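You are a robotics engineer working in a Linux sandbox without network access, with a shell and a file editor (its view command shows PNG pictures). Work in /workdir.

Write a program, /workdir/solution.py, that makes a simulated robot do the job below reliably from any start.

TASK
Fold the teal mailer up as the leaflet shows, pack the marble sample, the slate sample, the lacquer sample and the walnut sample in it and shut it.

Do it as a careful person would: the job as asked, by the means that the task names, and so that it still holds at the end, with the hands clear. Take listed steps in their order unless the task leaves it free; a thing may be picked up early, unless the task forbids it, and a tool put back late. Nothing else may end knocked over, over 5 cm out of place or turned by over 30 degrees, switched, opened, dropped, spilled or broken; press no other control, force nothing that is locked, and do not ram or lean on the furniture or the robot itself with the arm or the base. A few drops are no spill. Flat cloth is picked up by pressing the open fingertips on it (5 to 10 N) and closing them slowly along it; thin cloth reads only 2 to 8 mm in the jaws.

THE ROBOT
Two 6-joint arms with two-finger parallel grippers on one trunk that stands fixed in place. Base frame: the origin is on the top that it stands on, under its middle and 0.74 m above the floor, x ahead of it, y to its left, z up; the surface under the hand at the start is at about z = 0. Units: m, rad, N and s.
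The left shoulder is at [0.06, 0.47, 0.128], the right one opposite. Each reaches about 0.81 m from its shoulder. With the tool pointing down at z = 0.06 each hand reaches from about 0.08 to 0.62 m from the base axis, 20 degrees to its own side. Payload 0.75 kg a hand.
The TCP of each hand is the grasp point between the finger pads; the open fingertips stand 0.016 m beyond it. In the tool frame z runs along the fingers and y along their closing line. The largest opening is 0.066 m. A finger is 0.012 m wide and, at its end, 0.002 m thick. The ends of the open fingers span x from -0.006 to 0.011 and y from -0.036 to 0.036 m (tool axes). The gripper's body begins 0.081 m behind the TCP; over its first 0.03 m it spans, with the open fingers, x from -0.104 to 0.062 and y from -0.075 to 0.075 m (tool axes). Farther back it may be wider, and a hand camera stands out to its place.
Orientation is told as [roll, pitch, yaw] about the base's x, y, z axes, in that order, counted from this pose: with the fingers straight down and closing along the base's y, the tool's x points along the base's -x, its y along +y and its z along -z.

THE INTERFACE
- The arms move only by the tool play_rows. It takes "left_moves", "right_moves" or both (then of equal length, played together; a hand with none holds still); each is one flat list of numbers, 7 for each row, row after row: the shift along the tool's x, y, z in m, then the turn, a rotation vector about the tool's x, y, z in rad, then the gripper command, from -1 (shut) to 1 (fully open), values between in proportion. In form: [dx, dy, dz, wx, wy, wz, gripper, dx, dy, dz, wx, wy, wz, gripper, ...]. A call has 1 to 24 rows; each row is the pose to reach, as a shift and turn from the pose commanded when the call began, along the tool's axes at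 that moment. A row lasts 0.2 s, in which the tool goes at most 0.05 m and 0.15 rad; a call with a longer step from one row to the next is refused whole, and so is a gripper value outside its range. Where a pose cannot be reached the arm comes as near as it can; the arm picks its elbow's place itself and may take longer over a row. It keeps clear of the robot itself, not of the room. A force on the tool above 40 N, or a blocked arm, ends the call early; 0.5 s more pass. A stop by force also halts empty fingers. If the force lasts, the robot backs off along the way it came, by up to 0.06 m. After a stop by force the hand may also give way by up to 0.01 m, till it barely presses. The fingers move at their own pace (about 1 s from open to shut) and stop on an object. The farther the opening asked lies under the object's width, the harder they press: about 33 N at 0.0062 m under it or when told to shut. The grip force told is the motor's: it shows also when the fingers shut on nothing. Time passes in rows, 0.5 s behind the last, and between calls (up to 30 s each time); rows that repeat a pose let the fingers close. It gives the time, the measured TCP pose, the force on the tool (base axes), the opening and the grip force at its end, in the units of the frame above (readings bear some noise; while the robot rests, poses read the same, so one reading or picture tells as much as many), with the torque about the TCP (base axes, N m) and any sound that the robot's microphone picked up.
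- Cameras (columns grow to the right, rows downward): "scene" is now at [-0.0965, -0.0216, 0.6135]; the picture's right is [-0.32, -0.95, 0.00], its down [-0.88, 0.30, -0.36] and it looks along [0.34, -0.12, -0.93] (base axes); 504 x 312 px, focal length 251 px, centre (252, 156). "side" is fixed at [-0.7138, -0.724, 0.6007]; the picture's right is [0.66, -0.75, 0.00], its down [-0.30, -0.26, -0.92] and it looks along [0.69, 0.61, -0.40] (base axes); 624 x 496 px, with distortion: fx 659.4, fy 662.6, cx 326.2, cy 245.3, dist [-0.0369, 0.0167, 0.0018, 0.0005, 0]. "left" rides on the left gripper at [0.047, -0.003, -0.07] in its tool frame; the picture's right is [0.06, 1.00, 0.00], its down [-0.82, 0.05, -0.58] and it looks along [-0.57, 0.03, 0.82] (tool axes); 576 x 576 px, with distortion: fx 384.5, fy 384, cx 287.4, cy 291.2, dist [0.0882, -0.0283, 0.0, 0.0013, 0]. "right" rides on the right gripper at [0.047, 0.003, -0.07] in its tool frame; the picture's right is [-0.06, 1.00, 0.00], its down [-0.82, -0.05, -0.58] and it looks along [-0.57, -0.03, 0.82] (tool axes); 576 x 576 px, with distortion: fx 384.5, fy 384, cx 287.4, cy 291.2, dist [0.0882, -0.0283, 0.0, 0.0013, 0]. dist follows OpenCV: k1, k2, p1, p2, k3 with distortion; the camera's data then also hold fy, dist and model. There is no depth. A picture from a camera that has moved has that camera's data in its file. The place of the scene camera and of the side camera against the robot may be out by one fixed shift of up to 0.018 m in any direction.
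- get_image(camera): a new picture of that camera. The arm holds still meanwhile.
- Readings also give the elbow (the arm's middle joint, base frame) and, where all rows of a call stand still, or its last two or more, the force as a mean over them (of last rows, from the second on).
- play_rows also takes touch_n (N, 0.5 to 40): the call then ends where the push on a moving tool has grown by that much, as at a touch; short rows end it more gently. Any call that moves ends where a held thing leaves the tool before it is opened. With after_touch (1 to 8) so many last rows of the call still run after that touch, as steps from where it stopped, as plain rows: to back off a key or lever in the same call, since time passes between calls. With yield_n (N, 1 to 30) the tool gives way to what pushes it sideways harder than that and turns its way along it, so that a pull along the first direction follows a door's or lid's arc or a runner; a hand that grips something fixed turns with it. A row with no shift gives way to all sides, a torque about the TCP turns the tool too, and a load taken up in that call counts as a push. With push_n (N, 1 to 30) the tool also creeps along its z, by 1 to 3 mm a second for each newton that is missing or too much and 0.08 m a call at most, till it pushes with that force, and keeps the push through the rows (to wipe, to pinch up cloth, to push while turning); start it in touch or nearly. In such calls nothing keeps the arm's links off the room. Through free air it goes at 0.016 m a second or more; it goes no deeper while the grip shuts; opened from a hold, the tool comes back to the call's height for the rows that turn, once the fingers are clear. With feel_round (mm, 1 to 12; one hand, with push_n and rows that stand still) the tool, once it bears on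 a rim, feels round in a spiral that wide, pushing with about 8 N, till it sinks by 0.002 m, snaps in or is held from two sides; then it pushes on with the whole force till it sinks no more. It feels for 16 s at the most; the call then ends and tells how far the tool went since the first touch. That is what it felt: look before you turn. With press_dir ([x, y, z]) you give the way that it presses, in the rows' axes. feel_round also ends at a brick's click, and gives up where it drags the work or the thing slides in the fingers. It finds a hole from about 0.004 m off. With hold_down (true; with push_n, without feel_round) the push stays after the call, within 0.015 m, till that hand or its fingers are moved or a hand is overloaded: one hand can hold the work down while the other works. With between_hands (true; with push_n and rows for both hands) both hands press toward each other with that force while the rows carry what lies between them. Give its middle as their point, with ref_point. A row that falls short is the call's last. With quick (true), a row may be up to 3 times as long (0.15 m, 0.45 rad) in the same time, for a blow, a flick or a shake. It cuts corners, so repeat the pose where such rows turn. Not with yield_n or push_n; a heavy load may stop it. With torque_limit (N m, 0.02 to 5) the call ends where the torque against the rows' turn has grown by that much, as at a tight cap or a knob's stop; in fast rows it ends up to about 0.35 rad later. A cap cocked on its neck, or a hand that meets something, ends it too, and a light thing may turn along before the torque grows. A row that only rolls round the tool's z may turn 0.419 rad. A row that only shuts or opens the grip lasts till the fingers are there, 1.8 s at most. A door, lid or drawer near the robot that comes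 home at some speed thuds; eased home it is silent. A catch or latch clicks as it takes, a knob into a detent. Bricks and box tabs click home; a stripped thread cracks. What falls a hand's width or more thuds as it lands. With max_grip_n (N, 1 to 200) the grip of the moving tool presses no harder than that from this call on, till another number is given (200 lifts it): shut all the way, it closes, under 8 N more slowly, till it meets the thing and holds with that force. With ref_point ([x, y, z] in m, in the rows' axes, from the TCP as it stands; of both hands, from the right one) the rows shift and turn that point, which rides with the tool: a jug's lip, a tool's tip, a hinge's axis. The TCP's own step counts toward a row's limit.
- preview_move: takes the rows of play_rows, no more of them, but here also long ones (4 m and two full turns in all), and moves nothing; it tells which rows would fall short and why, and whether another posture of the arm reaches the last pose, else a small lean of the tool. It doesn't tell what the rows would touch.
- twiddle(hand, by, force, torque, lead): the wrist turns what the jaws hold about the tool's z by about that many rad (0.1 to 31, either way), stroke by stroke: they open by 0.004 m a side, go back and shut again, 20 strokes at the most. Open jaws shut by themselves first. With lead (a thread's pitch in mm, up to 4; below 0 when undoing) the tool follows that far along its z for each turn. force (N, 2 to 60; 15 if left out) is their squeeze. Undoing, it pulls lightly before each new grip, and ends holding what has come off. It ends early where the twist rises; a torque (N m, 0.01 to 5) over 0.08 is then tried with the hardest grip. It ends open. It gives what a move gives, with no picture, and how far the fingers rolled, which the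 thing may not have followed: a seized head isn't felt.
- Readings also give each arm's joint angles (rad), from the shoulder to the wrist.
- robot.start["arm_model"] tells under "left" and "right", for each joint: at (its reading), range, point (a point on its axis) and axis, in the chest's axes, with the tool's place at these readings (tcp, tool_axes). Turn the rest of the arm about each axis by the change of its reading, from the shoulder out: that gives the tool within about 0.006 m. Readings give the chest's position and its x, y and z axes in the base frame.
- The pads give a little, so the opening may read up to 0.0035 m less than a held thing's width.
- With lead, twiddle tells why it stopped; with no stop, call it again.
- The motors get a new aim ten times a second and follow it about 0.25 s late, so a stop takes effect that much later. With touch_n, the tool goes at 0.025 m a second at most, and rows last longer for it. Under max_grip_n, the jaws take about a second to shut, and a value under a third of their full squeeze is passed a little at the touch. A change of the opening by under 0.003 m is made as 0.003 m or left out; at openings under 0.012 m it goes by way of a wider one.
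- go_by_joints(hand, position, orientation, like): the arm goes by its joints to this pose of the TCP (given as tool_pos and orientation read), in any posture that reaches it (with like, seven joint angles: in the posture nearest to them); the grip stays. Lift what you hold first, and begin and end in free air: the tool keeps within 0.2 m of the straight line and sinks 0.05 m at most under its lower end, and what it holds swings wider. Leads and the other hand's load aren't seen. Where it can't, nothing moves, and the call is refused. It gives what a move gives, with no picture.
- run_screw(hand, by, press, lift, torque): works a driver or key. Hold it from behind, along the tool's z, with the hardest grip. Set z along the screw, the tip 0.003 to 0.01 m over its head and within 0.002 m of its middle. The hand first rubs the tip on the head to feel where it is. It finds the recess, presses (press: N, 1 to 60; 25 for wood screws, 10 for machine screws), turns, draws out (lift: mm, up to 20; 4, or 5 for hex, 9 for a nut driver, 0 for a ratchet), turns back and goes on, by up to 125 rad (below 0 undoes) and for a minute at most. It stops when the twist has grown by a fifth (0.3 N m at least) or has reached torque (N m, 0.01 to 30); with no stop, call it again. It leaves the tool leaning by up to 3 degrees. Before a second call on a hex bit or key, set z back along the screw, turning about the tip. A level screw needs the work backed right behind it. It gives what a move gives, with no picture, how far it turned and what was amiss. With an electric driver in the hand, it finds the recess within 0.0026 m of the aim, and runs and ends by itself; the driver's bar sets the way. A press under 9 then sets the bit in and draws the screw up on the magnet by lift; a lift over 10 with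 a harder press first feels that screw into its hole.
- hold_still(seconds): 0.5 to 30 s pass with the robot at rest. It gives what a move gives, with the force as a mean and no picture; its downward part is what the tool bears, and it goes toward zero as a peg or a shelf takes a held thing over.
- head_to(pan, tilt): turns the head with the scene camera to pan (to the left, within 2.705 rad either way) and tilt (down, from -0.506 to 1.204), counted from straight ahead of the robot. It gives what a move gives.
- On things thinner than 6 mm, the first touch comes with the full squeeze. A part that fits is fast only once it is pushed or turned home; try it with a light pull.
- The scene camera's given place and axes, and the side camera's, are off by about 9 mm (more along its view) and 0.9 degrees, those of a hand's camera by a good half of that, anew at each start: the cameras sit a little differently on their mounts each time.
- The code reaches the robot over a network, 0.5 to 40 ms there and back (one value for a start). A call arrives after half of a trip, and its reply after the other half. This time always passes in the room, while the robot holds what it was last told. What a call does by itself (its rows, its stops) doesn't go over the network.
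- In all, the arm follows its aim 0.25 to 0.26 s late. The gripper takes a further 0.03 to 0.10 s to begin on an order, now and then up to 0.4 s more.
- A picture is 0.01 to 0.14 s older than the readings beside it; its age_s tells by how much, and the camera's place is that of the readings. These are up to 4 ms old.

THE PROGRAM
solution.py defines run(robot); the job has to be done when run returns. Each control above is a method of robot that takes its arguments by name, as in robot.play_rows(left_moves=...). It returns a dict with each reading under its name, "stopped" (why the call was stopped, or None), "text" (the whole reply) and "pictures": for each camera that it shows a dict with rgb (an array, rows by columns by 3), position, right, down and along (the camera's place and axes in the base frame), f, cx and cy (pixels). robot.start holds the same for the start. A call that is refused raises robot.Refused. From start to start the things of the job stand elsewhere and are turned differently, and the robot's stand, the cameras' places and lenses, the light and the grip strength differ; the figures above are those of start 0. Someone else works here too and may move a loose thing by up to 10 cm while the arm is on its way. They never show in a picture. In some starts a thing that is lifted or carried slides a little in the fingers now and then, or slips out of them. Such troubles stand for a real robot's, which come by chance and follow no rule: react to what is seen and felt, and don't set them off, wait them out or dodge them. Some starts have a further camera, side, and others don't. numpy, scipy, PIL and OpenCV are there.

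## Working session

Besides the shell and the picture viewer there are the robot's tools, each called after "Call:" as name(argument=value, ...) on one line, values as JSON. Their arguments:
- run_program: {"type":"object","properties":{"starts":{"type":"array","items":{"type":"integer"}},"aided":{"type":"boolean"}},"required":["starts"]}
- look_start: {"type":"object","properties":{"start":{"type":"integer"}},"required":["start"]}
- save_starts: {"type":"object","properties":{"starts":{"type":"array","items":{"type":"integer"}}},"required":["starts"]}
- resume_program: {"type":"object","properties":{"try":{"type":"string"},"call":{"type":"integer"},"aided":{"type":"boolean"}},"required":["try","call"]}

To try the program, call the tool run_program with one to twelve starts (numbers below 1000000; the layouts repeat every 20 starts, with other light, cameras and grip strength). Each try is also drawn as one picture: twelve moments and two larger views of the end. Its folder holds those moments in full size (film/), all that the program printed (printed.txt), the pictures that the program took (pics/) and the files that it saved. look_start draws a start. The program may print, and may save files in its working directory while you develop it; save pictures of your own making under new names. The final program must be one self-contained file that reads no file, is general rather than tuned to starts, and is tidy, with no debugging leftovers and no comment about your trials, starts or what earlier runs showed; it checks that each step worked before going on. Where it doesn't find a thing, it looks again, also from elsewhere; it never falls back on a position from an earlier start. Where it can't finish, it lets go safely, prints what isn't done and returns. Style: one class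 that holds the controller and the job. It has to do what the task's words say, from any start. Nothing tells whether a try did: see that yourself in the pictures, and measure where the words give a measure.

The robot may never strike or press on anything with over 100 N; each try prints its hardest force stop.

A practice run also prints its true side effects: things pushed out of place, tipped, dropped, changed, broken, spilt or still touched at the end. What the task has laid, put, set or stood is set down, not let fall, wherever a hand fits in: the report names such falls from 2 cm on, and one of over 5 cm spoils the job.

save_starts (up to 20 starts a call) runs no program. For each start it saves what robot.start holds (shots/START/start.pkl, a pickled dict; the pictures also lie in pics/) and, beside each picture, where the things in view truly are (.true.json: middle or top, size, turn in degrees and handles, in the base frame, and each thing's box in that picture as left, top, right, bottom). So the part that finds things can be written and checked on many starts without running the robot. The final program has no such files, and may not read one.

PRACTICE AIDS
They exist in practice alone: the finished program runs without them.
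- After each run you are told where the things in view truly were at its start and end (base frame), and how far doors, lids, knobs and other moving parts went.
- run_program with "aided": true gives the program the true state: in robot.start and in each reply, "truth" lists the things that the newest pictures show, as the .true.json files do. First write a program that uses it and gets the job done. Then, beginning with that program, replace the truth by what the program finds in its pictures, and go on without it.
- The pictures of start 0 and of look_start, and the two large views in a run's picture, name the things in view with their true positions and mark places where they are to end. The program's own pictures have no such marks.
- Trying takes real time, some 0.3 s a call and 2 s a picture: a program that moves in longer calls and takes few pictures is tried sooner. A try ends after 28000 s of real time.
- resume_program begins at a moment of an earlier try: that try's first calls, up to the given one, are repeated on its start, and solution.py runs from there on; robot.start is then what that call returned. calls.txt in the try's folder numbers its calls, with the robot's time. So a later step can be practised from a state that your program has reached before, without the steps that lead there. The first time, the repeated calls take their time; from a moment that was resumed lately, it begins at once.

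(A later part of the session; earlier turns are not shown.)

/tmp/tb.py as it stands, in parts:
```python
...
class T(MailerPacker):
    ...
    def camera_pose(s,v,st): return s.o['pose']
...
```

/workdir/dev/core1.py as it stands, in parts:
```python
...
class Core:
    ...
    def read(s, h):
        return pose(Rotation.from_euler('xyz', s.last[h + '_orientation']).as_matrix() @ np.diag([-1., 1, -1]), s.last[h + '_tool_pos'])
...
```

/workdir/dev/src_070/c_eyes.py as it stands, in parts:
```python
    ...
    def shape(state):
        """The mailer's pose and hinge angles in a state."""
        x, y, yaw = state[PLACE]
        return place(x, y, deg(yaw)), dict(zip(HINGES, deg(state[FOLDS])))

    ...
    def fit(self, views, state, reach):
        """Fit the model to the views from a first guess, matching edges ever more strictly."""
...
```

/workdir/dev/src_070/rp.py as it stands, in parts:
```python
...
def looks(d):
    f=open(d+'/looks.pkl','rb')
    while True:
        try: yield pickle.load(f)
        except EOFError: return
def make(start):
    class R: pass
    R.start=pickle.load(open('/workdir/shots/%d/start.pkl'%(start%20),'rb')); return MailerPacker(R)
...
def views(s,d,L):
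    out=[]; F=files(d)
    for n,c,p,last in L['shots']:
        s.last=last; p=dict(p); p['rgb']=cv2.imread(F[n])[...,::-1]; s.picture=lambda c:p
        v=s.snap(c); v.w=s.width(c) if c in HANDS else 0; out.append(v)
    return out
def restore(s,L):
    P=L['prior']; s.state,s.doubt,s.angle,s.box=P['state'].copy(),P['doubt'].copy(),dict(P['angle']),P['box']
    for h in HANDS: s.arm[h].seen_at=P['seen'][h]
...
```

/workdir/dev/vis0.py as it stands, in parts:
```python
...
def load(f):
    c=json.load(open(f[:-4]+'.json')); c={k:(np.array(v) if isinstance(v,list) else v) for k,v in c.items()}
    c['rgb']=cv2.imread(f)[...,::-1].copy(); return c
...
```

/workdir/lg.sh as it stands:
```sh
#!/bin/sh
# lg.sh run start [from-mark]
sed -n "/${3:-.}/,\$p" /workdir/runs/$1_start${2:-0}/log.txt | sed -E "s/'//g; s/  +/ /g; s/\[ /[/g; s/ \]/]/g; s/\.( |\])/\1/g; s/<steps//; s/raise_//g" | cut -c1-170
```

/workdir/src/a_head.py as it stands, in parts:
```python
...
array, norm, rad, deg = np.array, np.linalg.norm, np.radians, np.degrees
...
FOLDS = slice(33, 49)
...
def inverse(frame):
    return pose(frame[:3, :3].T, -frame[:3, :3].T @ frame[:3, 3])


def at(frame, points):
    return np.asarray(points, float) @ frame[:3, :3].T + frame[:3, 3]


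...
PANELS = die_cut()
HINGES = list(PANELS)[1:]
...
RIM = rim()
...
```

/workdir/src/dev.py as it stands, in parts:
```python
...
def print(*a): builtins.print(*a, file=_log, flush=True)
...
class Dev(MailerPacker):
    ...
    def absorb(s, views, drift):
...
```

```bash
cd /workdir; ./lg.sh 090 304 "MARK crease" | cut -c1-230; echo ------; ./lg.sh 090 306 "MARK fold_in_the_left_ears" | sed '/MARK fold_the_left_wall/q' | cut -c1-220
```

```text
MARK crease_the_tuck_flap call 798 t 1078.7
L 801 approach<shut_lid [240 70 0] e [-4.3 -2.6 0.4] s71 l90 
 at 805 0 90 l tip [43.2 10 186.3] err [-2.9 0 0.7] F 6 w 52.3
 at 806 0 112 l tip [39.2 9.7 168.3] err [-3.1 -0.4 -1.4] F 8 w 41.0
 at 807 25 113 l tip [7.8 11 143.9] err [3.4 1.1 1.2] F 9 w 44.5
 at 808 46 115 l tip [-14.6 10.6 116.6] err [1.8 0.6 1.2] F 8 w 44.9
 at 810 56 116 l tip [-21.3 10.9 104.4] err [1.4 1 3.5] F 8 w 44.9
 at 811 61 116 l tip [-23.2 11 91.5] err [2 0.9 -2.2] F 7 w 44.9
 at 812 67 112 l tip [-24.7 12.3 83.1] err [4.2 2.2 -1.8] F 6 w 46.8
 at 816 down l tip [-41.5 14 63.7] err [-0.2 0.4 -0.4] F 17 w 64.0
L 820 press_lid<shut_lid [243 72 -1] e [-4.2 -2.8 -0] s74 l64 rlwi 89(-6) llwi 89(-4) 
Trying to shut the lid: the lid does not stay shut.
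L 829 regroup [243 71 -1] e [-4.8 -3.6 0] s77 l63 r80 rlwi 89(-15) 
L 834 regroup [242 72 -1] e [-4.6 -2.8 0.3] s80 
MARK shut_the_lid call 835 t 1135.1
MARK take_the_hands_away call 838 t 1138.4
The mailer is packed and shut.
------
MARK fold_in_the_left_ears call 459 t 651.0
L 464 carry<hold_for [250 90 -10] e [0.7 -3 -0.1] s70 
L 471 approach<pry [249 88 -10] e [0.4 -2.8 0.3] s69 l88 
 bear bear<pry z 1.0 l tip [-21.9 221 26.7] err [-0.1 -0.1 0.1] F 19 w 63.9
 at 478 slid l tip [-19.8 215.9 27.2] err [2 3.3 0.4] F 22 w 65.1
 at 479 slid l tip [-20.5 210.2 27.6] err [1.4 -0.3 0.7] F 11 w 65.5
 at 480 slid l tip [-20.5 210.2 27.3] err [1.4 1.7 0.4] F 17 w 65.0
 at 481 slid l tip [-20.4 210.2 27.1] err [1.4 3.6 0.3] F 20 w 65.0
L 486 pry<start_side [249 85 -10] e [0.2 -2.8 0.2] s57 l82 liwa 1(+14) 
L 493 approach<start_side [248 83 -9] e [0.7 -3.2 0.3] s72 l89 liwa 1(+13) lowa 3(-1) 
 at 499 (0, 6, 42) lift 0.0 l tip [-11.3 209.6 30.9] err [6.5 6.9 -1.8] F 9 w 0.0
 at 500 (20, 11, 50) lift 0.0 l tip [-12.9 172.8 70.7] err [5 1.3 0.9] F 4 w 0.0
 at 501 (50, 12, 52) lift 0.0 l tip [-19.6 126.5 93.3] err [-1.5 0.2 -1.5] F 4 w 0.0
 at 502 (70, 12, 52) lift 0.0 l tip [-18.6 94.4 95.8] err [-0.5 1.6 -2.8] F 6 w 0.0
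L 506 start_side<fold_side [248 80 -11] e [1 -1.5 -0.1] s66 l33 liwa -17(+30) lwat 1(-12) lowa 48(-7) lfe 87(-7) 
L 510 carry<hold_for [248 91 -9] e [0.7 -1.9 -0.2] s71 liwa -17(+26) lwat 1(-14) lfe 87(-6) 
 at 519 (45, 2, 26) lift -0.3 l tip [-19.5 157 44.1] err [-0.1 0.8 0.6] F 2 w 22.9
 at 520 (70, 4, 28) lift -0.7 l tip [-20.1 130 58.7] err [-0.1 0.2 0.2] F 3 w 22.8
 at 521 (82, 6, 29) lift -0.5 l tip [-21.4 114.9 61.1] err [-1.3 -0.2 -0.8] F 4 w 22.8
 at 522 (90, 10, 30) lift 0.2 l tip [-22.5 104.7 61.9] err [-2.4 0.1 -1.4] F 3 w 22.8
 at 523 (90, 45, 35) lift 0.2 l tip [-20.9 102 60.1] err [-0.8 3.3 -1.4] F 17 w 23.4
 at 524 (90, 70, 35) lift 0.2 l tip [-20.2 102.5 46.3] err [-0.1 7.4 -10.6] F 7 w 22.8
 at 525 (90, 90, 35) lift 0.2 l tip [-25.2 105 30.7] err [-4.9 11 -18.4] F 3 w 28.3
 at 526 (90, 90, 35) lift 0.2 l tip [-25.5 106.6 24.1] err [-5.3 15.1 -18.3] F 13 w 37.2
L 528 roll_side<fold_side [248 86 -10] e [1 -0.7 -0.2] s55 lfe 90(-9) lowa 90(+8) lwat 1(+89) liwa -17(+53) 
 at 529 (90, 89, 37) lift 0.0 l tip [-20.2 105.4 33] err [-2.7 14.2 -17.2] F 18 w 24.6
 at 530 (90, 88, 42) lift 0.0 l tip [-6.5 109.8 38.7] err [6.3 21.4 -10.6] F 25 w 23.2
 !! 531 roll<fold_side stopped in row 5 (left hand): the force on the tool passed its limit at 40 N (the readings are from after the stop)
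 !! 532 roll<fold_side stopped in row 2 (left hand): the force on the tool passed its limit at 45 N (the readings are from after the stop)
 !! 533 roll<fold_side stopped in row 1 (left hand): the force on the tool passed its limit at 48 N (the readings are from after the stop)
 !! 534 roll<fold_side stopped in row 1 (left hand): the force on the tool passed its limit at 47 N (the readings are from after the stop)
Trying to fold the left wall: the left hand has run into something.
L 543 regroup [266 13 -9] e [0.2 -0.4 0.5] s64 l61 r88 liwa -5(+36) lwat 16(+43) lowa 65(+33) 
L 548 regroup [267 10 -10] e [0.6 -1.6 0.3] s69 liwa -8(+43) lwat 15(+41) lowa 51(+44) 
L 551 approach<grip_front_wall [269 8 -10] e [2.4 -3.5 -0.2] s64 r52 
L 557 grip_front_wall<hold_for [271 8 -9] e [1.1 -2.7 0.4] s63 
L 561 carry<hold_for [251 90 -11] e [1.1 -2.5 -0.1] s60 
L 567 approach<fold_side [251 91 -11] e [1.6 -1 -0.2] s65 l54 lwat 15(+42) liwa -8(+42) lowa 50(+44) 
 at 574 trimmed l tip [-9.9 96.1 32.5] err [-0.3 0.9 0] F 4 w 40.4
 at 575 pinched l tip [-10.4 89.6 32.9] err [-0.8 -5.5 -2.7] F 15 w 5.7
 at 576 level l tip [-10.3 93.9 31.8] err [-0.7 -1.2 -0.7] F 6 w 1.9
 at 577 dragged l tip [-16.5 97.9 12.9] err [-6.3 2.7 -9.5] F 8 w 6.1
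 at 581 trimmed l tip [-9.7 95.9 31.8] err [-0 0.7 -0.7] F 4 w 12.2
 at 582 pinched l tip [-11.3 89.1 32.7] err [-1.6 -6.1 -2.9] F 15 w 5.6
 at 583 level l tip [-10.8 93.3 31.3] err [-1.1 -1.7 -1.2] F 7 w 2.1
 at 584 dragged l tip [-17.7 98.5 9.3] err [-7.4 3.2 -13.1] F 10 w 4.6
 at 588 trimmed l tip [-8.9 94.4 32.1] err [0.7 -0.7 -0.4] F 4 w 10.5
 at 589 pinched l tip [-11.7 88.6 32.6] err [-1.9 -6.5 -3.1] F 16 w 5.4
 at 590 level l tip [-10.8 92.7 32.2] err [-1.2 -2.3 -0.3] F 6 w 2.1
 at 591 dragged l tip [-20.2 99 7.3] err [-9.8 3.7 -15.1] F 9 w 4.5
 at 596 trimmed l tip [-9.1 95 33.2] err [0.5 -0.1 0.7] F 5 w 10.5
 at 597 pinched l tip [-11.3 88.8 33.2] err [-1.6 -6.3 -2.5] F 17 w 5.4
 at 598 level l tip [-10.5 93.1 32.3] err [-0.8 -2 -0.2] F 5 w 2.1
 at 599 dragged l tip [-10.4 89.5 29.6] err [-0.9 -5.2 7.1] F 38 w 1.9
 at 604 trimmed l tip [-9.1 95 32.4] err [0.6 -0.2 -0.1] F 3 w 7.9
 at 605 pinched l tip [-10.5 89.2 33.4] err [-0.7 -5.8 -2.3] F 15 w 5.3
 at 606 level l tip [-9.9 92.7 32.5] err [-0.3 -2.2 0] F 8 w 2.1
 at 607 dragged l tip [-18.3 98.8 8.6] err [-8 3.6 -13.8] F 12 w 2.5
L 613 fold_side [247 92 -10] e [2 0.1 -0.7] s57 l48 lfe 84(+5) lbe 75(+13) lowa 16(+72) lwat 13(+66) 
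L 616 approach<press_on [247 89 -8] e [1.1 -2.6 0.6] s52 l54 lbe 75(+13) lowa 16(+76) 
 bear bear<press_on z -7.2 l tip [-22.2 96.7 56.8] err [1.8 1.7 -2.1] F 19 w 0.0
Trying to fold the left wall: the tabs of the left wall have not clicked.
L 633 regroup [245 89 -10] e [-0.2 -2.1 -0.1] s60 l60 r60 
L 638 regroup [246 88 -10] e [1 -2.4 0.2] s70 liwa -10(+100) lwat 13(+54) 
L 641 approach<grip_front_wall [245 88 -10] e [0.1 -2.3 0.1] s49 r58 
L 647 grip_front_wall<hold_for [247 89 -10] e [0.4 -2.1 0.3] s60 
L 653 approach<start_side [246 86 -9] e [0.1 -3.9 0.8] s56 l51 liwa -10(+107) lwat 13(+50) TILT 1
 at 659 (0, 6, 42) lift 0.0 l tip [-17.1 205.8 29.4] err [1 3 -3.4] F 4 w 0.0
 at 660 (20, 11, 50) lift 0.0 l tip [-20.3 173.7 66.6] err [-2.1 2 -3.2] F 3 w 0.0
 at 661 (50, 12, 52) lift 0.0 l tip [-20.8 129.7 88.6] err [-2.6 3.3 -6.1] F 3 w 0.0
 at 662 (70, 12, 52) lift 0.0 l tip [-20.4 96.8 93.1] err [-2.2 4 -5.5] F 5 w 0.0
L 666 start_side<fold_side [246 86 -9] e [0.1 -3.3 0.5] s68 l85 liwa -8(+28) lwat 15(-20) lowa 45(-2) 
 at 674 (45, 2, 26) lift -0.3 l tip [-19.8 156.7 42.7] err [-0.3 0.3 -0.8] F 2 w 22.9
 at 675 (70, 4, 28) lift 0.3 l tip [-20.9 131 57.7] err [-0.9 1.3 -1.8] F 3 w 22.9
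 at 676 (82, 6, 29) lift 1.2 l tip [-21.5 116 61.3] err [-1.4 1 -2.3] F 3 w 22.9
 at 677 (90, 10, 30) lift 1.8 l tip [-22 106.3 62.7] err [-2 1.7 -2.2] F 4 w 22.8
 at 678 (90, 45, 35) lift 1.8 l tip [-21.4 102.2 59.9] err [-1.4 3.5 -3] F 16 w 23.6
 at 679 (90, 70, 35) lift 1.8 l tip [-21.5 99 53.9] err [-1.4 4.2 -5] F 20 w 24.8
 !! 680 roll<roll_side stopped in row 6 (left hand): the force on the tool passed its limit at 40 N (the readings are from after the stop)
 at 681 (90, 90, 35) lift 1.8 l tip [-20.8 97.9 51.6] err [-0.9 4.5 0.2] F 24 w 29.5
 at 682 (90, 90, 35) lift 1.8 l tip [-18.2 96.6 47.5] err [1.7 5.8 2.9] F 16 w 39.1
L 684 roll_side<fold_side [246 82 -11] e [0.9 -1.6 0.3] s68 lwat 99(-12) lowa 90(-1) lfe 90(-5) liwa 26(+10) lbe 90(-14) 
 !! 685 roll<fold_side stopped in row 6 (left hand): the held thing left the tool
 at 686 (90, 89, 37) lift 0.0 l tip [-20.1 89.4 49.9] err [-2.8 -1.3 -0.7] F 1 w 25.0
 at 687 (90, 88, 42) lift 0.0 l tip [-15.5 87.1 48.4] err [-2.7 -0.6 -1] F 10 w 24.8
 at 688 (90, 88, 50) lift 0.0 l tip [-6.4 80.2 37.2] err [3.8 -0.8 3.9] F 9 w 36.7
 !! 689 roll<fold_side stopped in row 6 (left hand): the held thing left the tool
 at 690 (90, 90, 68) lift 0.0 l tip [-6.5 87.3 35.3] err [3 -1.2 2.7] F 5 w 22.2
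 at 694 trimmed l tip [-8.5 87.9 33.6] err [1 -0.7 1] F 6 w 22.1
 at 695 pinched l tip [-10.4 92.4 37.4] err [-0.8 -2.8 1.7] F 6 w 13.5
 at 696 level l tip [-9.6 95.2 35.2] err [-0.1 0.1 2.7] F 9 w 8.5
 !! 697 pinch_side<fold_side heard: click, click
 at 697 dragged l tip [-8.8 95.1 26.8] err [0.8 0.1 4.3] F 20 w 8.9
L 703 fold_side [247 83 -11] e [1.3 -1.3 -0.5] s72 l95 lwat 81(+1) liwa 99(-1) 
MARK fold_the_left_wall call 704 t 946.2
```

```bash
cd /workdir/src; cat rp.py draw.py; cat /tmp/show.py; cd ..; python3 /tmp/show.py 090:306:485,486,492,493,505,506
```

```text
"""rp.py run start n1,n2,.. : replay looks, draw overlays to /tmp/m.png"""
import pickle,json,glob,time,sys
src=''.join(open('/workdir/src/'+f).read() for f in('a_head.py','a2_tables.py','b_arms.py','c_eyes.py'))
exec(src); exec(open('/workdir/src/draw.py').read())
np.set_printoptions(precision=1,suppress=True,linewidth=200)
MailerPacker.fitted=lambda *a:0
def looks(d):
    f=open(d+'/looks.pkl','rb')
    while True:
        try: yield pickle.load(f)
        except EOFError: return
def make(start):
    class R: pass
    R.start=pickle.load(open('/workdir/shots/%d/start.pkl'%(start%20),'rb')); return MailerPacker(R)
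def files(d):
    calls=[int(l.split()[0]) for l in open(d+'/calls.txt') if 'get_image' in l]
    pics=sorted([f for f in glob.glob(d+'/pics/*.png') if '/000_' not in f],key=lambda f:int(f.split('/')[-1].split('_')[0]))
    return dict(zip(calls[::-1],pics[::-1]))
def views(s,d,L):
    out=[]; F=files(d)
    for n,c,p,last in L['shots']:
        s.last=last; p=dict(p); p['rgb']=cv2.imread(F[n])[...,::-1]; s.picture=lambda c:p
        v=s.snap(c); v.w=s.width(c) if c in HANDS else 0; out.append(v)
    return out
def restore(s,L):
    P=L['prior']; s.state,s.doubt,s.angle,s.box=P['state'].copy(),P['doubt'].copy(),dict(P['angle']),P['box']
    for h in HANDS: s.arm[h].seen_at=P['seen'][h]
if __name__=='__main__':
    d='/workdir/runs/%s_start%s'%tuple(sys.argv[1:3]); s=make(int(sys.argv[2])); want=[int(x) for x in sys.argv[3].split(',')]; ims=[]; cams=sys.argv[4] if len(sys.argv)>4 else 'lr'
    for L in looks(d):
        if L['n'] not in want: continue
        restore(s,L); V=views(s,d,L); s.absorb(V,L['prior']['drift'])
        print(L['n'],{k:round(float(v),2) for k,v in s.agreement.items()},{n:(round(a),round(s.angle[n]-a)) for n,a in L['truth'][0].items() if abs(s.angle[n]-a)>4})
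        for v in V:
            if v.camera[0] in cams:
                im=overlay(s,v,s.state,.75 if v.q is not None else 2,'%d %s'%(L['n'],v.camera))
                if v.q is None:
                    c=project(v,s.camera_pose(v,s.state),at(s.box,(.05,0,.05)))[0]*2; im=cv2.getRectSubPix(im,(432,432),(float(c[0]),float(c[1])))
                ims.append(im)
    cols=min(4,len(ims)); ims+=[0*ims[0]]*(-len(ims)%cols)
    cv2.imwrite('/tmp/m.png',np.vstack([np.hstack(ims[i:i+cols]) for i in range(0,len(ims),cols)]))
def overlay(s,v,state,k=1.,text=''):
    im=cv2.resize(np.uint8(v.rgb.clip(0,255)*(.6+.4*v.clear[...,None]))[...,::-1].copy(),None,fx=k,fy=k,interpolation=cv2.INTER_CUBIC if k>1 else cv2.INTER_AREA)
    for p in (v.edges.data[:-1,:2]+.5)*k: im[min(int(p[1]),im.shape[0]-1),min(int(p[0]),im.shape[1]-1)]=(255,0,0)
    frames=array(list(unfold(*s.shape(state)).values())); cam=s.camera_pose(v,state); ch=s.visible(v,cam,frames)
    px=s.rim_in(v,cam,frames,ch)[2]; c=s.compare(v,state,frames,ch)
    for p,ok in zip(px,c.apart<2*c.noise): cv2.circle(im,tuple(np.int32((p+.5)*k).tolist()),1 if v.q is None else 2,(0,255,0) if ok else (0,0,255),-1)
    if v.q is not None:
        T=s.forward(v.camera,v.q+state[OFFSET[v.camera]])
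        for p in project(v,cam,at(T,[(x,y*getattr(v,'w',s.width(v.camera))/2,.016) for x in(-.001,.011) for y in(1,-1)]))[0]: cv2.circle(im,tuple(np.int32((p+.5)*k).tolist()),1,(0,255,255),-1)
    cv2.putText(im,text,(4,14),0,.5,(255,255,255),1)
    return im
import sys,glob,cv2,numpy as np
def files(d):
    calls=[int(l.split()[0]) for l in open(d+'/calls.txt') if 'get_image' in l]
    pics=sorted([f for f in glob.glob(d+'/pics/*.png') if '/000_' not in f],key=lambda f:int(f.split('/')[-1].split('_')[0]))
    return dict(zip(calls[::-1],pics[::-1]))
rows=[]
for a in sys.argv[1:]:
    r,st,ns=a.split(':'); F=files('/workdir/runs/%s_start%s'%(r,st))
    rows.append(np.hstack([cv2.resize(cv2.imread(F[int(n)]),(400,400)) for n in ns.split(',')]))
cv2.imwrite('/tmp/m.png',np.vstack(rows))
```

View /tmp/m.png

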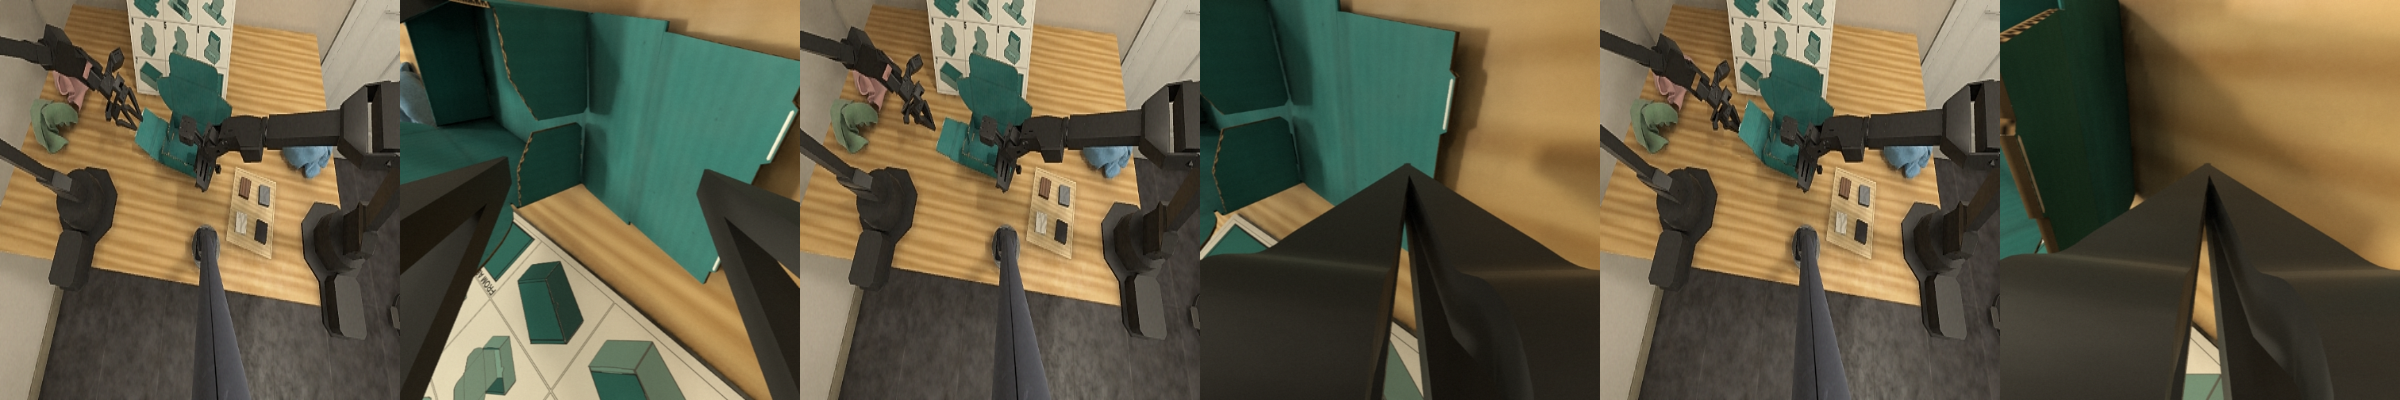

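```bash
cd /workdir/src; python3 rp.py 090 306 486,493,506,528 ls; cat > /tmp/pr.py <<'E'
import sys,glob,pickle,re
sys.argv=['x']; exec(open('/workdir/src/rp.py').read().split("if __name__")[0])
rows=[]
for d in sorted(glob.glob('/workdir/runs/08[1-9]_start*')+glob.glob('/workdir/runs/090_start*')):
    try: Ls=list(looks(d))
    except Exception as e: continue
    for L in Ls:
        if L['who'].startswith('pry<start_side'):
            h=[c for n,c,p,l in L['shots'] if c!='scene'][0]; ang=L['truth'][0]; est=dict(zip(HINGES,deg(L['post'][FOLDS])))
            rows.append((ang.get(h+' inner wall',99),d[-12:],h[0],[ang.get(h+' '+n) for n in('outer wall','wall top','inner wall')],[round(est[h+' '+n]) for n in('outer wall','wall top','inner wall')]))
rows.sort(key=lambda r:r[0]); print(len(rows))
for r in rows[:16]+rows[-3:]: print(r[1:])
E
python3 /tmp/pr.py
```

```text
486 {'scene': 0.57, 'left': 0.82} {'left inner wall': (1, 14)}
493 {'scene': 0.72, 'left': 0.89} {'left inner wall': (1, 13)}
506 {'scene': 0.66, 'left': 0.33} {'left inner wall': (-17, 30), 'left wall top': (1, -12), 'left outer wall': (48, -7), 'left front ear': (87, -7)}
528 {'scene': 0.55} {'left front ear': (90, -9), 'left outer wall': (90, 8), 'left wall top': (1, 89), 'left inner wall': (-17, 53)}
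98
('090_start306', 'l', [2.9, 0.0, 0.7], [2, -2, 15])
('081_start135', 'l', [0.1, -1.0, 11.0], [0, -2, 12])
('086_start205', 'r', [0.0, 0.6, 16.1], [1, -2, 16])
('090_start318', 'l', [0.0, 1.7, 16.4], [1, -2, 19])
('086_start207', 'l', [0.0, 2.8, 17.7], [1, -2, 22])
('089_start227', 'l', [0.3, 1.4, 18.0], [1, -2, 21])
('090_start305', 'l', [0.0, 1.8, 18.4], [1, -2, 21])
('081_start123', 'l', [0.2, -0.3, 19.2], [0, -2, 21])
('089_start219', 'l', [0.1, -0.3, 19.6], [0, -2, 21])
('089_start214', 'l', [0.4, -0.3, 19.9], [1, -2, 21])
('086_start203', 'r', [0.1, 0.4, 20.0], [0, -1, 19])
('090_start309', 'l', [0.1, -0.2, 20.3], [1, -2, 21])
('089_start215', 'l', [0.3, -0.1, 20.7], [1, -2, 22])
('089_start215', 'r', [0.0, 0.6, 20.8], [0, -1, 18])
('081_start135', 'l', [10.8, 5.9, 20.9], [1, -2, 45])
('090_start301', 'l', [0.4, -0.1, 20.9], [1, -1, 21])
('090_start303', 'r', [0.0, 0.9, 26.9], [1, -1, 24])
('081_start111', 'r', [0.0, 1.0, 27.0], [1, 0, 24])
('086_start204', 'r', [0.0, 1.0, 27.4], [1, 0, 25])
```

View /tmp/m.png

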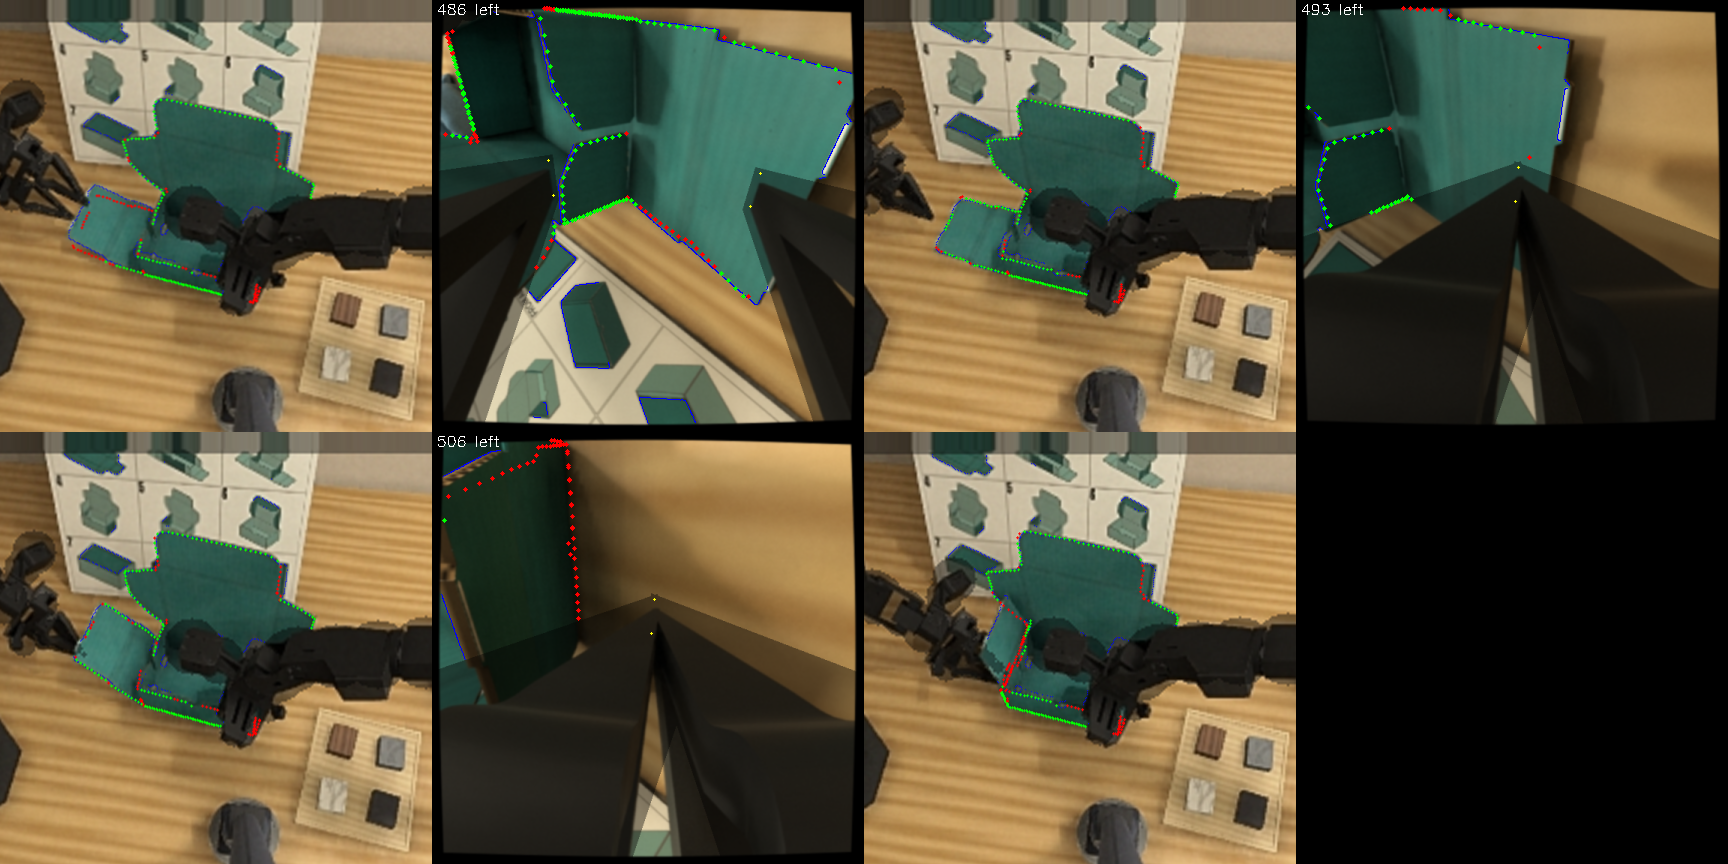

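```bash
cd /workdir/src; cat > /tmp/pr2.py <<'E'
import sys,glob,pickle,re
sys.argv=['x']; exec(open('/workdir/src/rp.py').read().split("if __name__")[0])
def one(d):
    s=make(int(d.split('start')[1])); out=[]
    for L in looks(d):
        if not L['who'].startswith('pry<start_side'): continue
        h=[c for n,c,p,l in L['shots'] if c!='scene'][0]; ang=L['truth'][0]
        restore(s,L); V=views(s,d,L); got=[]
        def fitted(views,best):
            idx=[FOLDS.start+HINGES.index(h+' '+n) for n in('outer wall','wall top','inner wall')]
            got.append((best.score,deg(best.state[idx])))
            for base,reach in ((s.state,.6),(s.state,.25),(best.state,.25),(best.state,.1)):
                g=base.copy(); g[idx]=rad([1,0,0]); f=s.fit(views,g,reach); got.append((f.score,deg(f.state[idx])))
        s.fitted=fitted; s.absorb(V,L['prior']['drift'])
        print(d[-12:],h[0],[round(ang.get(h+' '+n,99)) for n in('outer wall','wall top','inner wall')],' | '.join('%+.1f %s'%(sc-got[0][0],a.round().astype(int)) for sc,a in got),flush=True)
for d in ['090_start306','081_start135','090_start318','086_start205','086_start207','089_start227','090_start305','090_start300','090_start301']: one('/workdir/runs/'+d)
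E
OMP_NUM_THREADS=1 python3 /tmp/pr2.py
```

```text
090_start306 r [0, 1, 25] +0.0 [ 1 -1 22] | -0.0 [ 1 -1 22] | -0.0 [ 1 -1 22] | -0.0 [ 1 -1 22] | +0.1 [ 1 -1 22]
090_start306 l [3, 0, 1] +0.0 [ 2 -2 15] | -0.1 [ 2 -2 15] | +0.1 [ 2 -2 15] | +0.1 [ 2 -2 15] | +0.2 [ 2 -2 15]
081_start135 r [0, 1, 24] +0.0 [ 1 -1 22] | -0.0 [ 1 -1 22] | +0.0 [ 1 -1 22] | -0.0 [ 1 -1 22] | -0.1 [ 1 -1 22]
081_start135 l [0, -1, 11] +0.0 [ 0 -2 12] | -0.0 [ 0 -2 12] | +0.0 [ 0 -2 12] | +0.0 [ 0 -2 12] | +0.0 [ 0 -2 12]
081_start135 l [11, 6, 21] +0.0 [ 1 -2 45] | +0.0 [ 1 -2 45] | -4.4 [ 1 -2 39] | -4.4 [ 1 -2 39] | -4.5 [ 1 -2 38]
090_start318 r [0, 1, 25] +0.0 [ 1  0 22] | -0.0 [ 1  0 22] | -1.7 [ 1  0 23] | +0.1 [ 1  0 22] | +0.1 [ 1  0 22]
090_start318 l [0, 2, 16] +0.0 [ 1 -2 19] | -0.0 [ 1 -2 19] | +0.0 [ 1 -2 19] | +0.0 [ 1 -2 19] | +0.0 [ 1 -2 19]
086_start205 r [0, 1, 16] +0.0 [ 1 -2 16] | -0.2 [ 1 -2 16] | +0.0 [ 1 -2 16] | +0.0 [ 1 -2 16] | +0.0 [ 1 -2 16]
086_start205 l [0, 0, 21] +0.0 [ 1 -3 23] | +0.2 [ 1 -3 23] | +0.2 [ 1 -3 23] | +0.0 [ 1 -3 23] | +0.2 [ 1 -3 23]
086_start207 r [0, 0, 24] +0.0 [ 1 -1 24] | -1.7 [ 1 -1 24] | +0.0 [ 1 -1 24] | -1.6 [ 1 -1 24] | +0.1 [ 1 -1 24]
086_start207 l [0, 3, 18] +0.0 [ 1 -2 22] | -0.0 [ 1 -2 22] | -0.0 [ 1 -2 22] | -0.0 [ 1 -2 22] | -0.0 [ 1 -2 22]
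089_start227 r [0, 0, 22] +0.0 [ 1 -1 21] | -0.0 [ 1 -1 21] | +0.1 [ 1 -1 21] | +0.1 [ 1 -1 21] | +0.1 [ 1 -1 21]
089_start227 l [0, 1, 18] +0.0 [ 1 -2 21] | -0.0 [ 1 -2 21] | +0.0 [ 1 -2 21] | -0.0 [ 1 -2 21] | +0.0 [ 1 -2 21]
090_start305 r [0, 1, 25] +0.0 [ 1 -1 23] | -0.1 [ 1 -1 23] | -0.2 [ 1 -1 23] | -0.0 [ 1 -1 23] | +0.0 [ 1 -1 23]
090_start305 l [0, 2, 18] +0.0 [ 1 -2 21] | -0.0 [ 1 -2 21] | +0.0 [ 1 -2 21] | -0.0 [ 1 -2 21] | +0.1 [ 1 -2 21]
090_start300 r [0, 0, 24] +0.0 [ 1 -1 22] | -1.3 [ 1 -1 22] | -0.1 [ 1 -1 22] | +0.0 [ 1 -1 22] | -0.1 [ 1 -1 22]
090_start300 l [0, 0, 23] +0.0 [ 1 -2 23] | -0.0 [ 1 -2 24] | -0.0 [ 1 -2 24] | -0.0 [ 1 -2 24] | -0.0 [ 1 -2 24]
090_start301 r [0, 1, 24] +0.0 [ 1 -1 21] | -0.4 [ 1 -1 21] | -0.8 [ 1 -1 22] | -0.2 [ 1 -1 21] | +0.1 [ 1 -1 22]
090_start301 l [0, 0, 21] +0.0 [ 1 -1 21] | -0.0 [ 1 -1 21] | -0.0 [ 1 -1 21] | -0.0 [ 1 -1 21] | -0.0 [ 1 -1 21]
```

```bash
cd /workdir/src; cat > /tmp/pr3.py <<'E'
import sys,glob,pickle,re
sys.argv=['x']; exec(open('/workdir/src/rp.py').read().split("if __name__")[0])
# back-project teal edges of flat blank pictures from hand cameras onto the plane of the card
pts=[]
for d in sorted(glob.glob('/workdir/runs/090_start*')):
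    s=make(int(d.split('start')[1])); Ls=[L for L in looks(d) if L['who'].startswith('calibrate')]
    for L in Ls[3:7]+Ls[10:]:
        restore(s,L); s.state=L['post']; s.box,s.angle=s.shape(s.state); V=views(s,d,L); v=V[1]
        cam=s.camera_pose(v,s.state); px=v.edges.data[:-1,:2]; ray=np.c_[(px-v.centre)/v.f,np.ones(len(px))]@cam[:3,:3].T
        P=cam[:3,3]+ray*((.003-cam[2,3])/ray[:,2])[:,None]; pts.append(at(inverse(s.box),P)[:,:2]*1000)
P=np.concatenate(pts); k=6
im=np.zeros((int(150*k),int(2*160*k)),np.float32)
for sign,off in((1,0),(-1,160)):
    Q=P[(abs(P[:,0])<79)&(P[:,1]*sign>91)&(P[:,1]*sign<239)]
    np.add.at(im,(((240-Q[:,1]*sign)*k).astype(int),((Q[:,0]+80+off)*k).astype(int)),1)
im=cv2.cvtColor(np.uint8((cv2.GaussianBlur(im,(0,0),1)*120).clip(0,255)),cv2.COLOR_GRAY2BGR)
for off in(0,160):
    for n in('outer wall','wall top','inner wall'):
        o=PANELS['left '+n].outline*1000; cv2.polylines(im,[np.int32(np.c_[(o[:,0]+80+off)*k,(240-o[:,1])*k])],True,(0,0,255),1)
cv2.imwrite('/tmp/m.png',im)
E
OMP_NUM_THREADS=1 python3 /tmp/pr3.py
```

```text
(no output)
```

View /tmp/m.png

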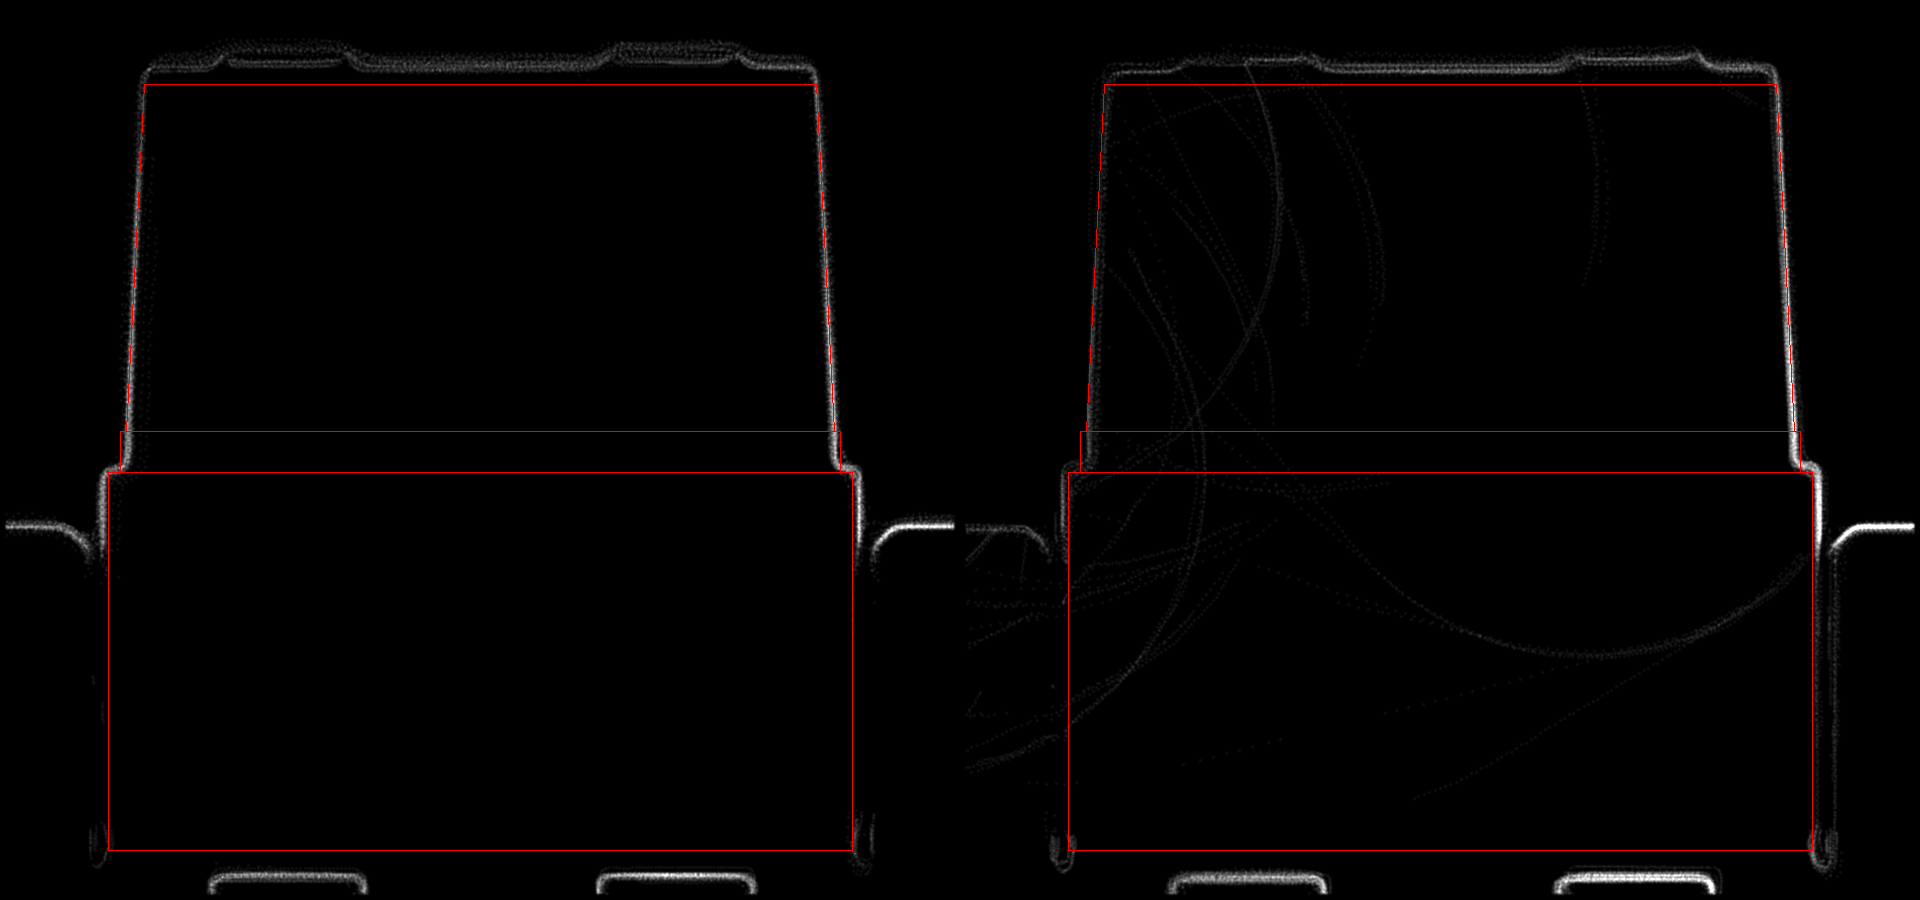

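```bash
cd /workdir/src; python3 - <<'E'
s=open('/tmp/pr3.py').read().split("P=np.concatenate")[0]
s+='''
P=np.concatenate(pts); np.save('/tmp/P.npy',P)
'''
open('/tmp/pr3.py','w').write(s)
E
OMP_NUM_THREADS=1 python3 /tmp/pr3.py; cat > /tmp/pr4.py <<'E'
import sys
sys.argv=['x']; exec(open('/workdir/src/rp.py').read().split("if __name__")[0])
P=np.load('/tmp/P.npy'); k=4.4
Q=np.c_[P[:,0],abs(P[:,1])]; Q=Q[(Q[:,0]>-134)&(Q[:,0]<309)&(Q[:,1]<239)]
im=np.zeros((int(241*k),int(446*k)),np.float32); np.add.at(im,(((240-Q[:,1])*k).astype(int),((Q[:,0]+135)*k).astype(int)),1)
im=cv2.cvtColor(np.uint8((cv2.GaussianBlur(im,(0,0),.8)*45).clip(0,255)),cv2.COLOR_GRAY2BGR)
for p in RIM.point*1000:
    if p[1]>0: cv2.circle(im,(int((p[0]+135)*k),int((240-p[1])*k)),1,(0,0,255),-1)
cv2.imwrite('/tmp/m.png',im)
T=cKDTree(P)
for i,n in enumerate(PANELS):
    out=[]
    sel=np.nonzero((RIM.panel==i)&RIM.cut)[0]
    for o in np.unique(RIM.outward[sel].round(2),axis=0):
        ds=[]
        for j in sel[(RIM.outward[sel].round(2)==o).all(1)]:
            p=RIM.point[j,:2]*1000; q=P[T.query_ball_point(p,5)]-p; t=np.array([-o[1],o[0]]); q=q[abs(q@t)<3]; ds+=list(q@o[:2])
        if len(ds)>40: out.append('%s %+.1f(%d)'%(o[:2],np.median(ds),len(ds)//100))
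    print(n,' '.join(out))
E
python3 /tmp/pr4.py
```

```text
floor 
front wall [-1.  0.] +0.1(77) [-0.8 -0.6] -0.0(3) [-0.8  0.6] +0.0(3) [-0.4 -0.9] -0.5(2) [-0.4  0.9] -0.2(2)
back wall 
lid 
tuck flap [ 0. -1.] -0.3(23) [0. 1.] -0.1(21) [ 0.3 -1. ] -1.2(3) [0.3 1. ] -1.0(2) [ 0.7 -0.7] -1.8(3) [0.7 0.7] -1.6(2) [ 1.  -0.3] -1.2(3) [1.  0.3] -1.1(2) [1. 0.] -0.2(67)
left front ear [-1.  0.] -0.1(11) [-0.9  0.5] -0.7(8) [0. 1.] +0.2(16) [1. 0.] -0.1(5)
left back ear [-1.  0.] -0.6(6) [0. 1.] +0.3(30) [0.9 0.5] -0.4(17) [1. 0.] +0.4(25)
left lid wing [-1.   0.1] +1.7(5) [-0.8  0.5] +0.4(11) [-0.7  0.7] +0.7(10) [-0.7  0.8] +0.1(10) [-0.5  0.9] -0.4(14) [0. 1.] +0.1(27) [0.9 0.3] -0.2(30)
left outer wall [-1.  0.] +1.0(8) [1. 0.] +1.2(9)
left wall top [-1.  0.] -1.1(3) [1. 0.] -0.6(4)
left inner wall [-1.   0.1] -0.1(18) [0. 1.] +2.9(14) [1.  0.1] +0.1(22)
right front ear [-1. -0.] -0.5(8) [-0.9 -0.5] -1.4(3) [ 0. -1.] -0.4(6) [1. 0.] +0.9(5)
right back ear [-1.  0.] +0.1(16) [ 0. -1.] +0.2(41) [ 0.9 -0.5] -0.4(23) [ 1. -0.] +0.4(34)
right lid wing [-1.  -0.1] +1.1(6) [-0.8 -0.5] +0.3(13) [-0.7 -0.7] +0.6(13) [-0.7 -0.8] -0.0(12) [-0.5 -0.9] -0.5(16) [ 0. -1.] +0.1(31) [ 0.9 -0.3] -0.1(37)
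right outer wall [-1.  0.] +0.6(6) [1. 0.] +1.2(20)
right wall top [-1.  0.] -1.4(1) [1. 0.] -0.6(6)
right inner wall [-1.  -0.1] -0.5(7) [ 0. -1.] +2.4(17) [ 1.  -0.1] +0.1(32)
```

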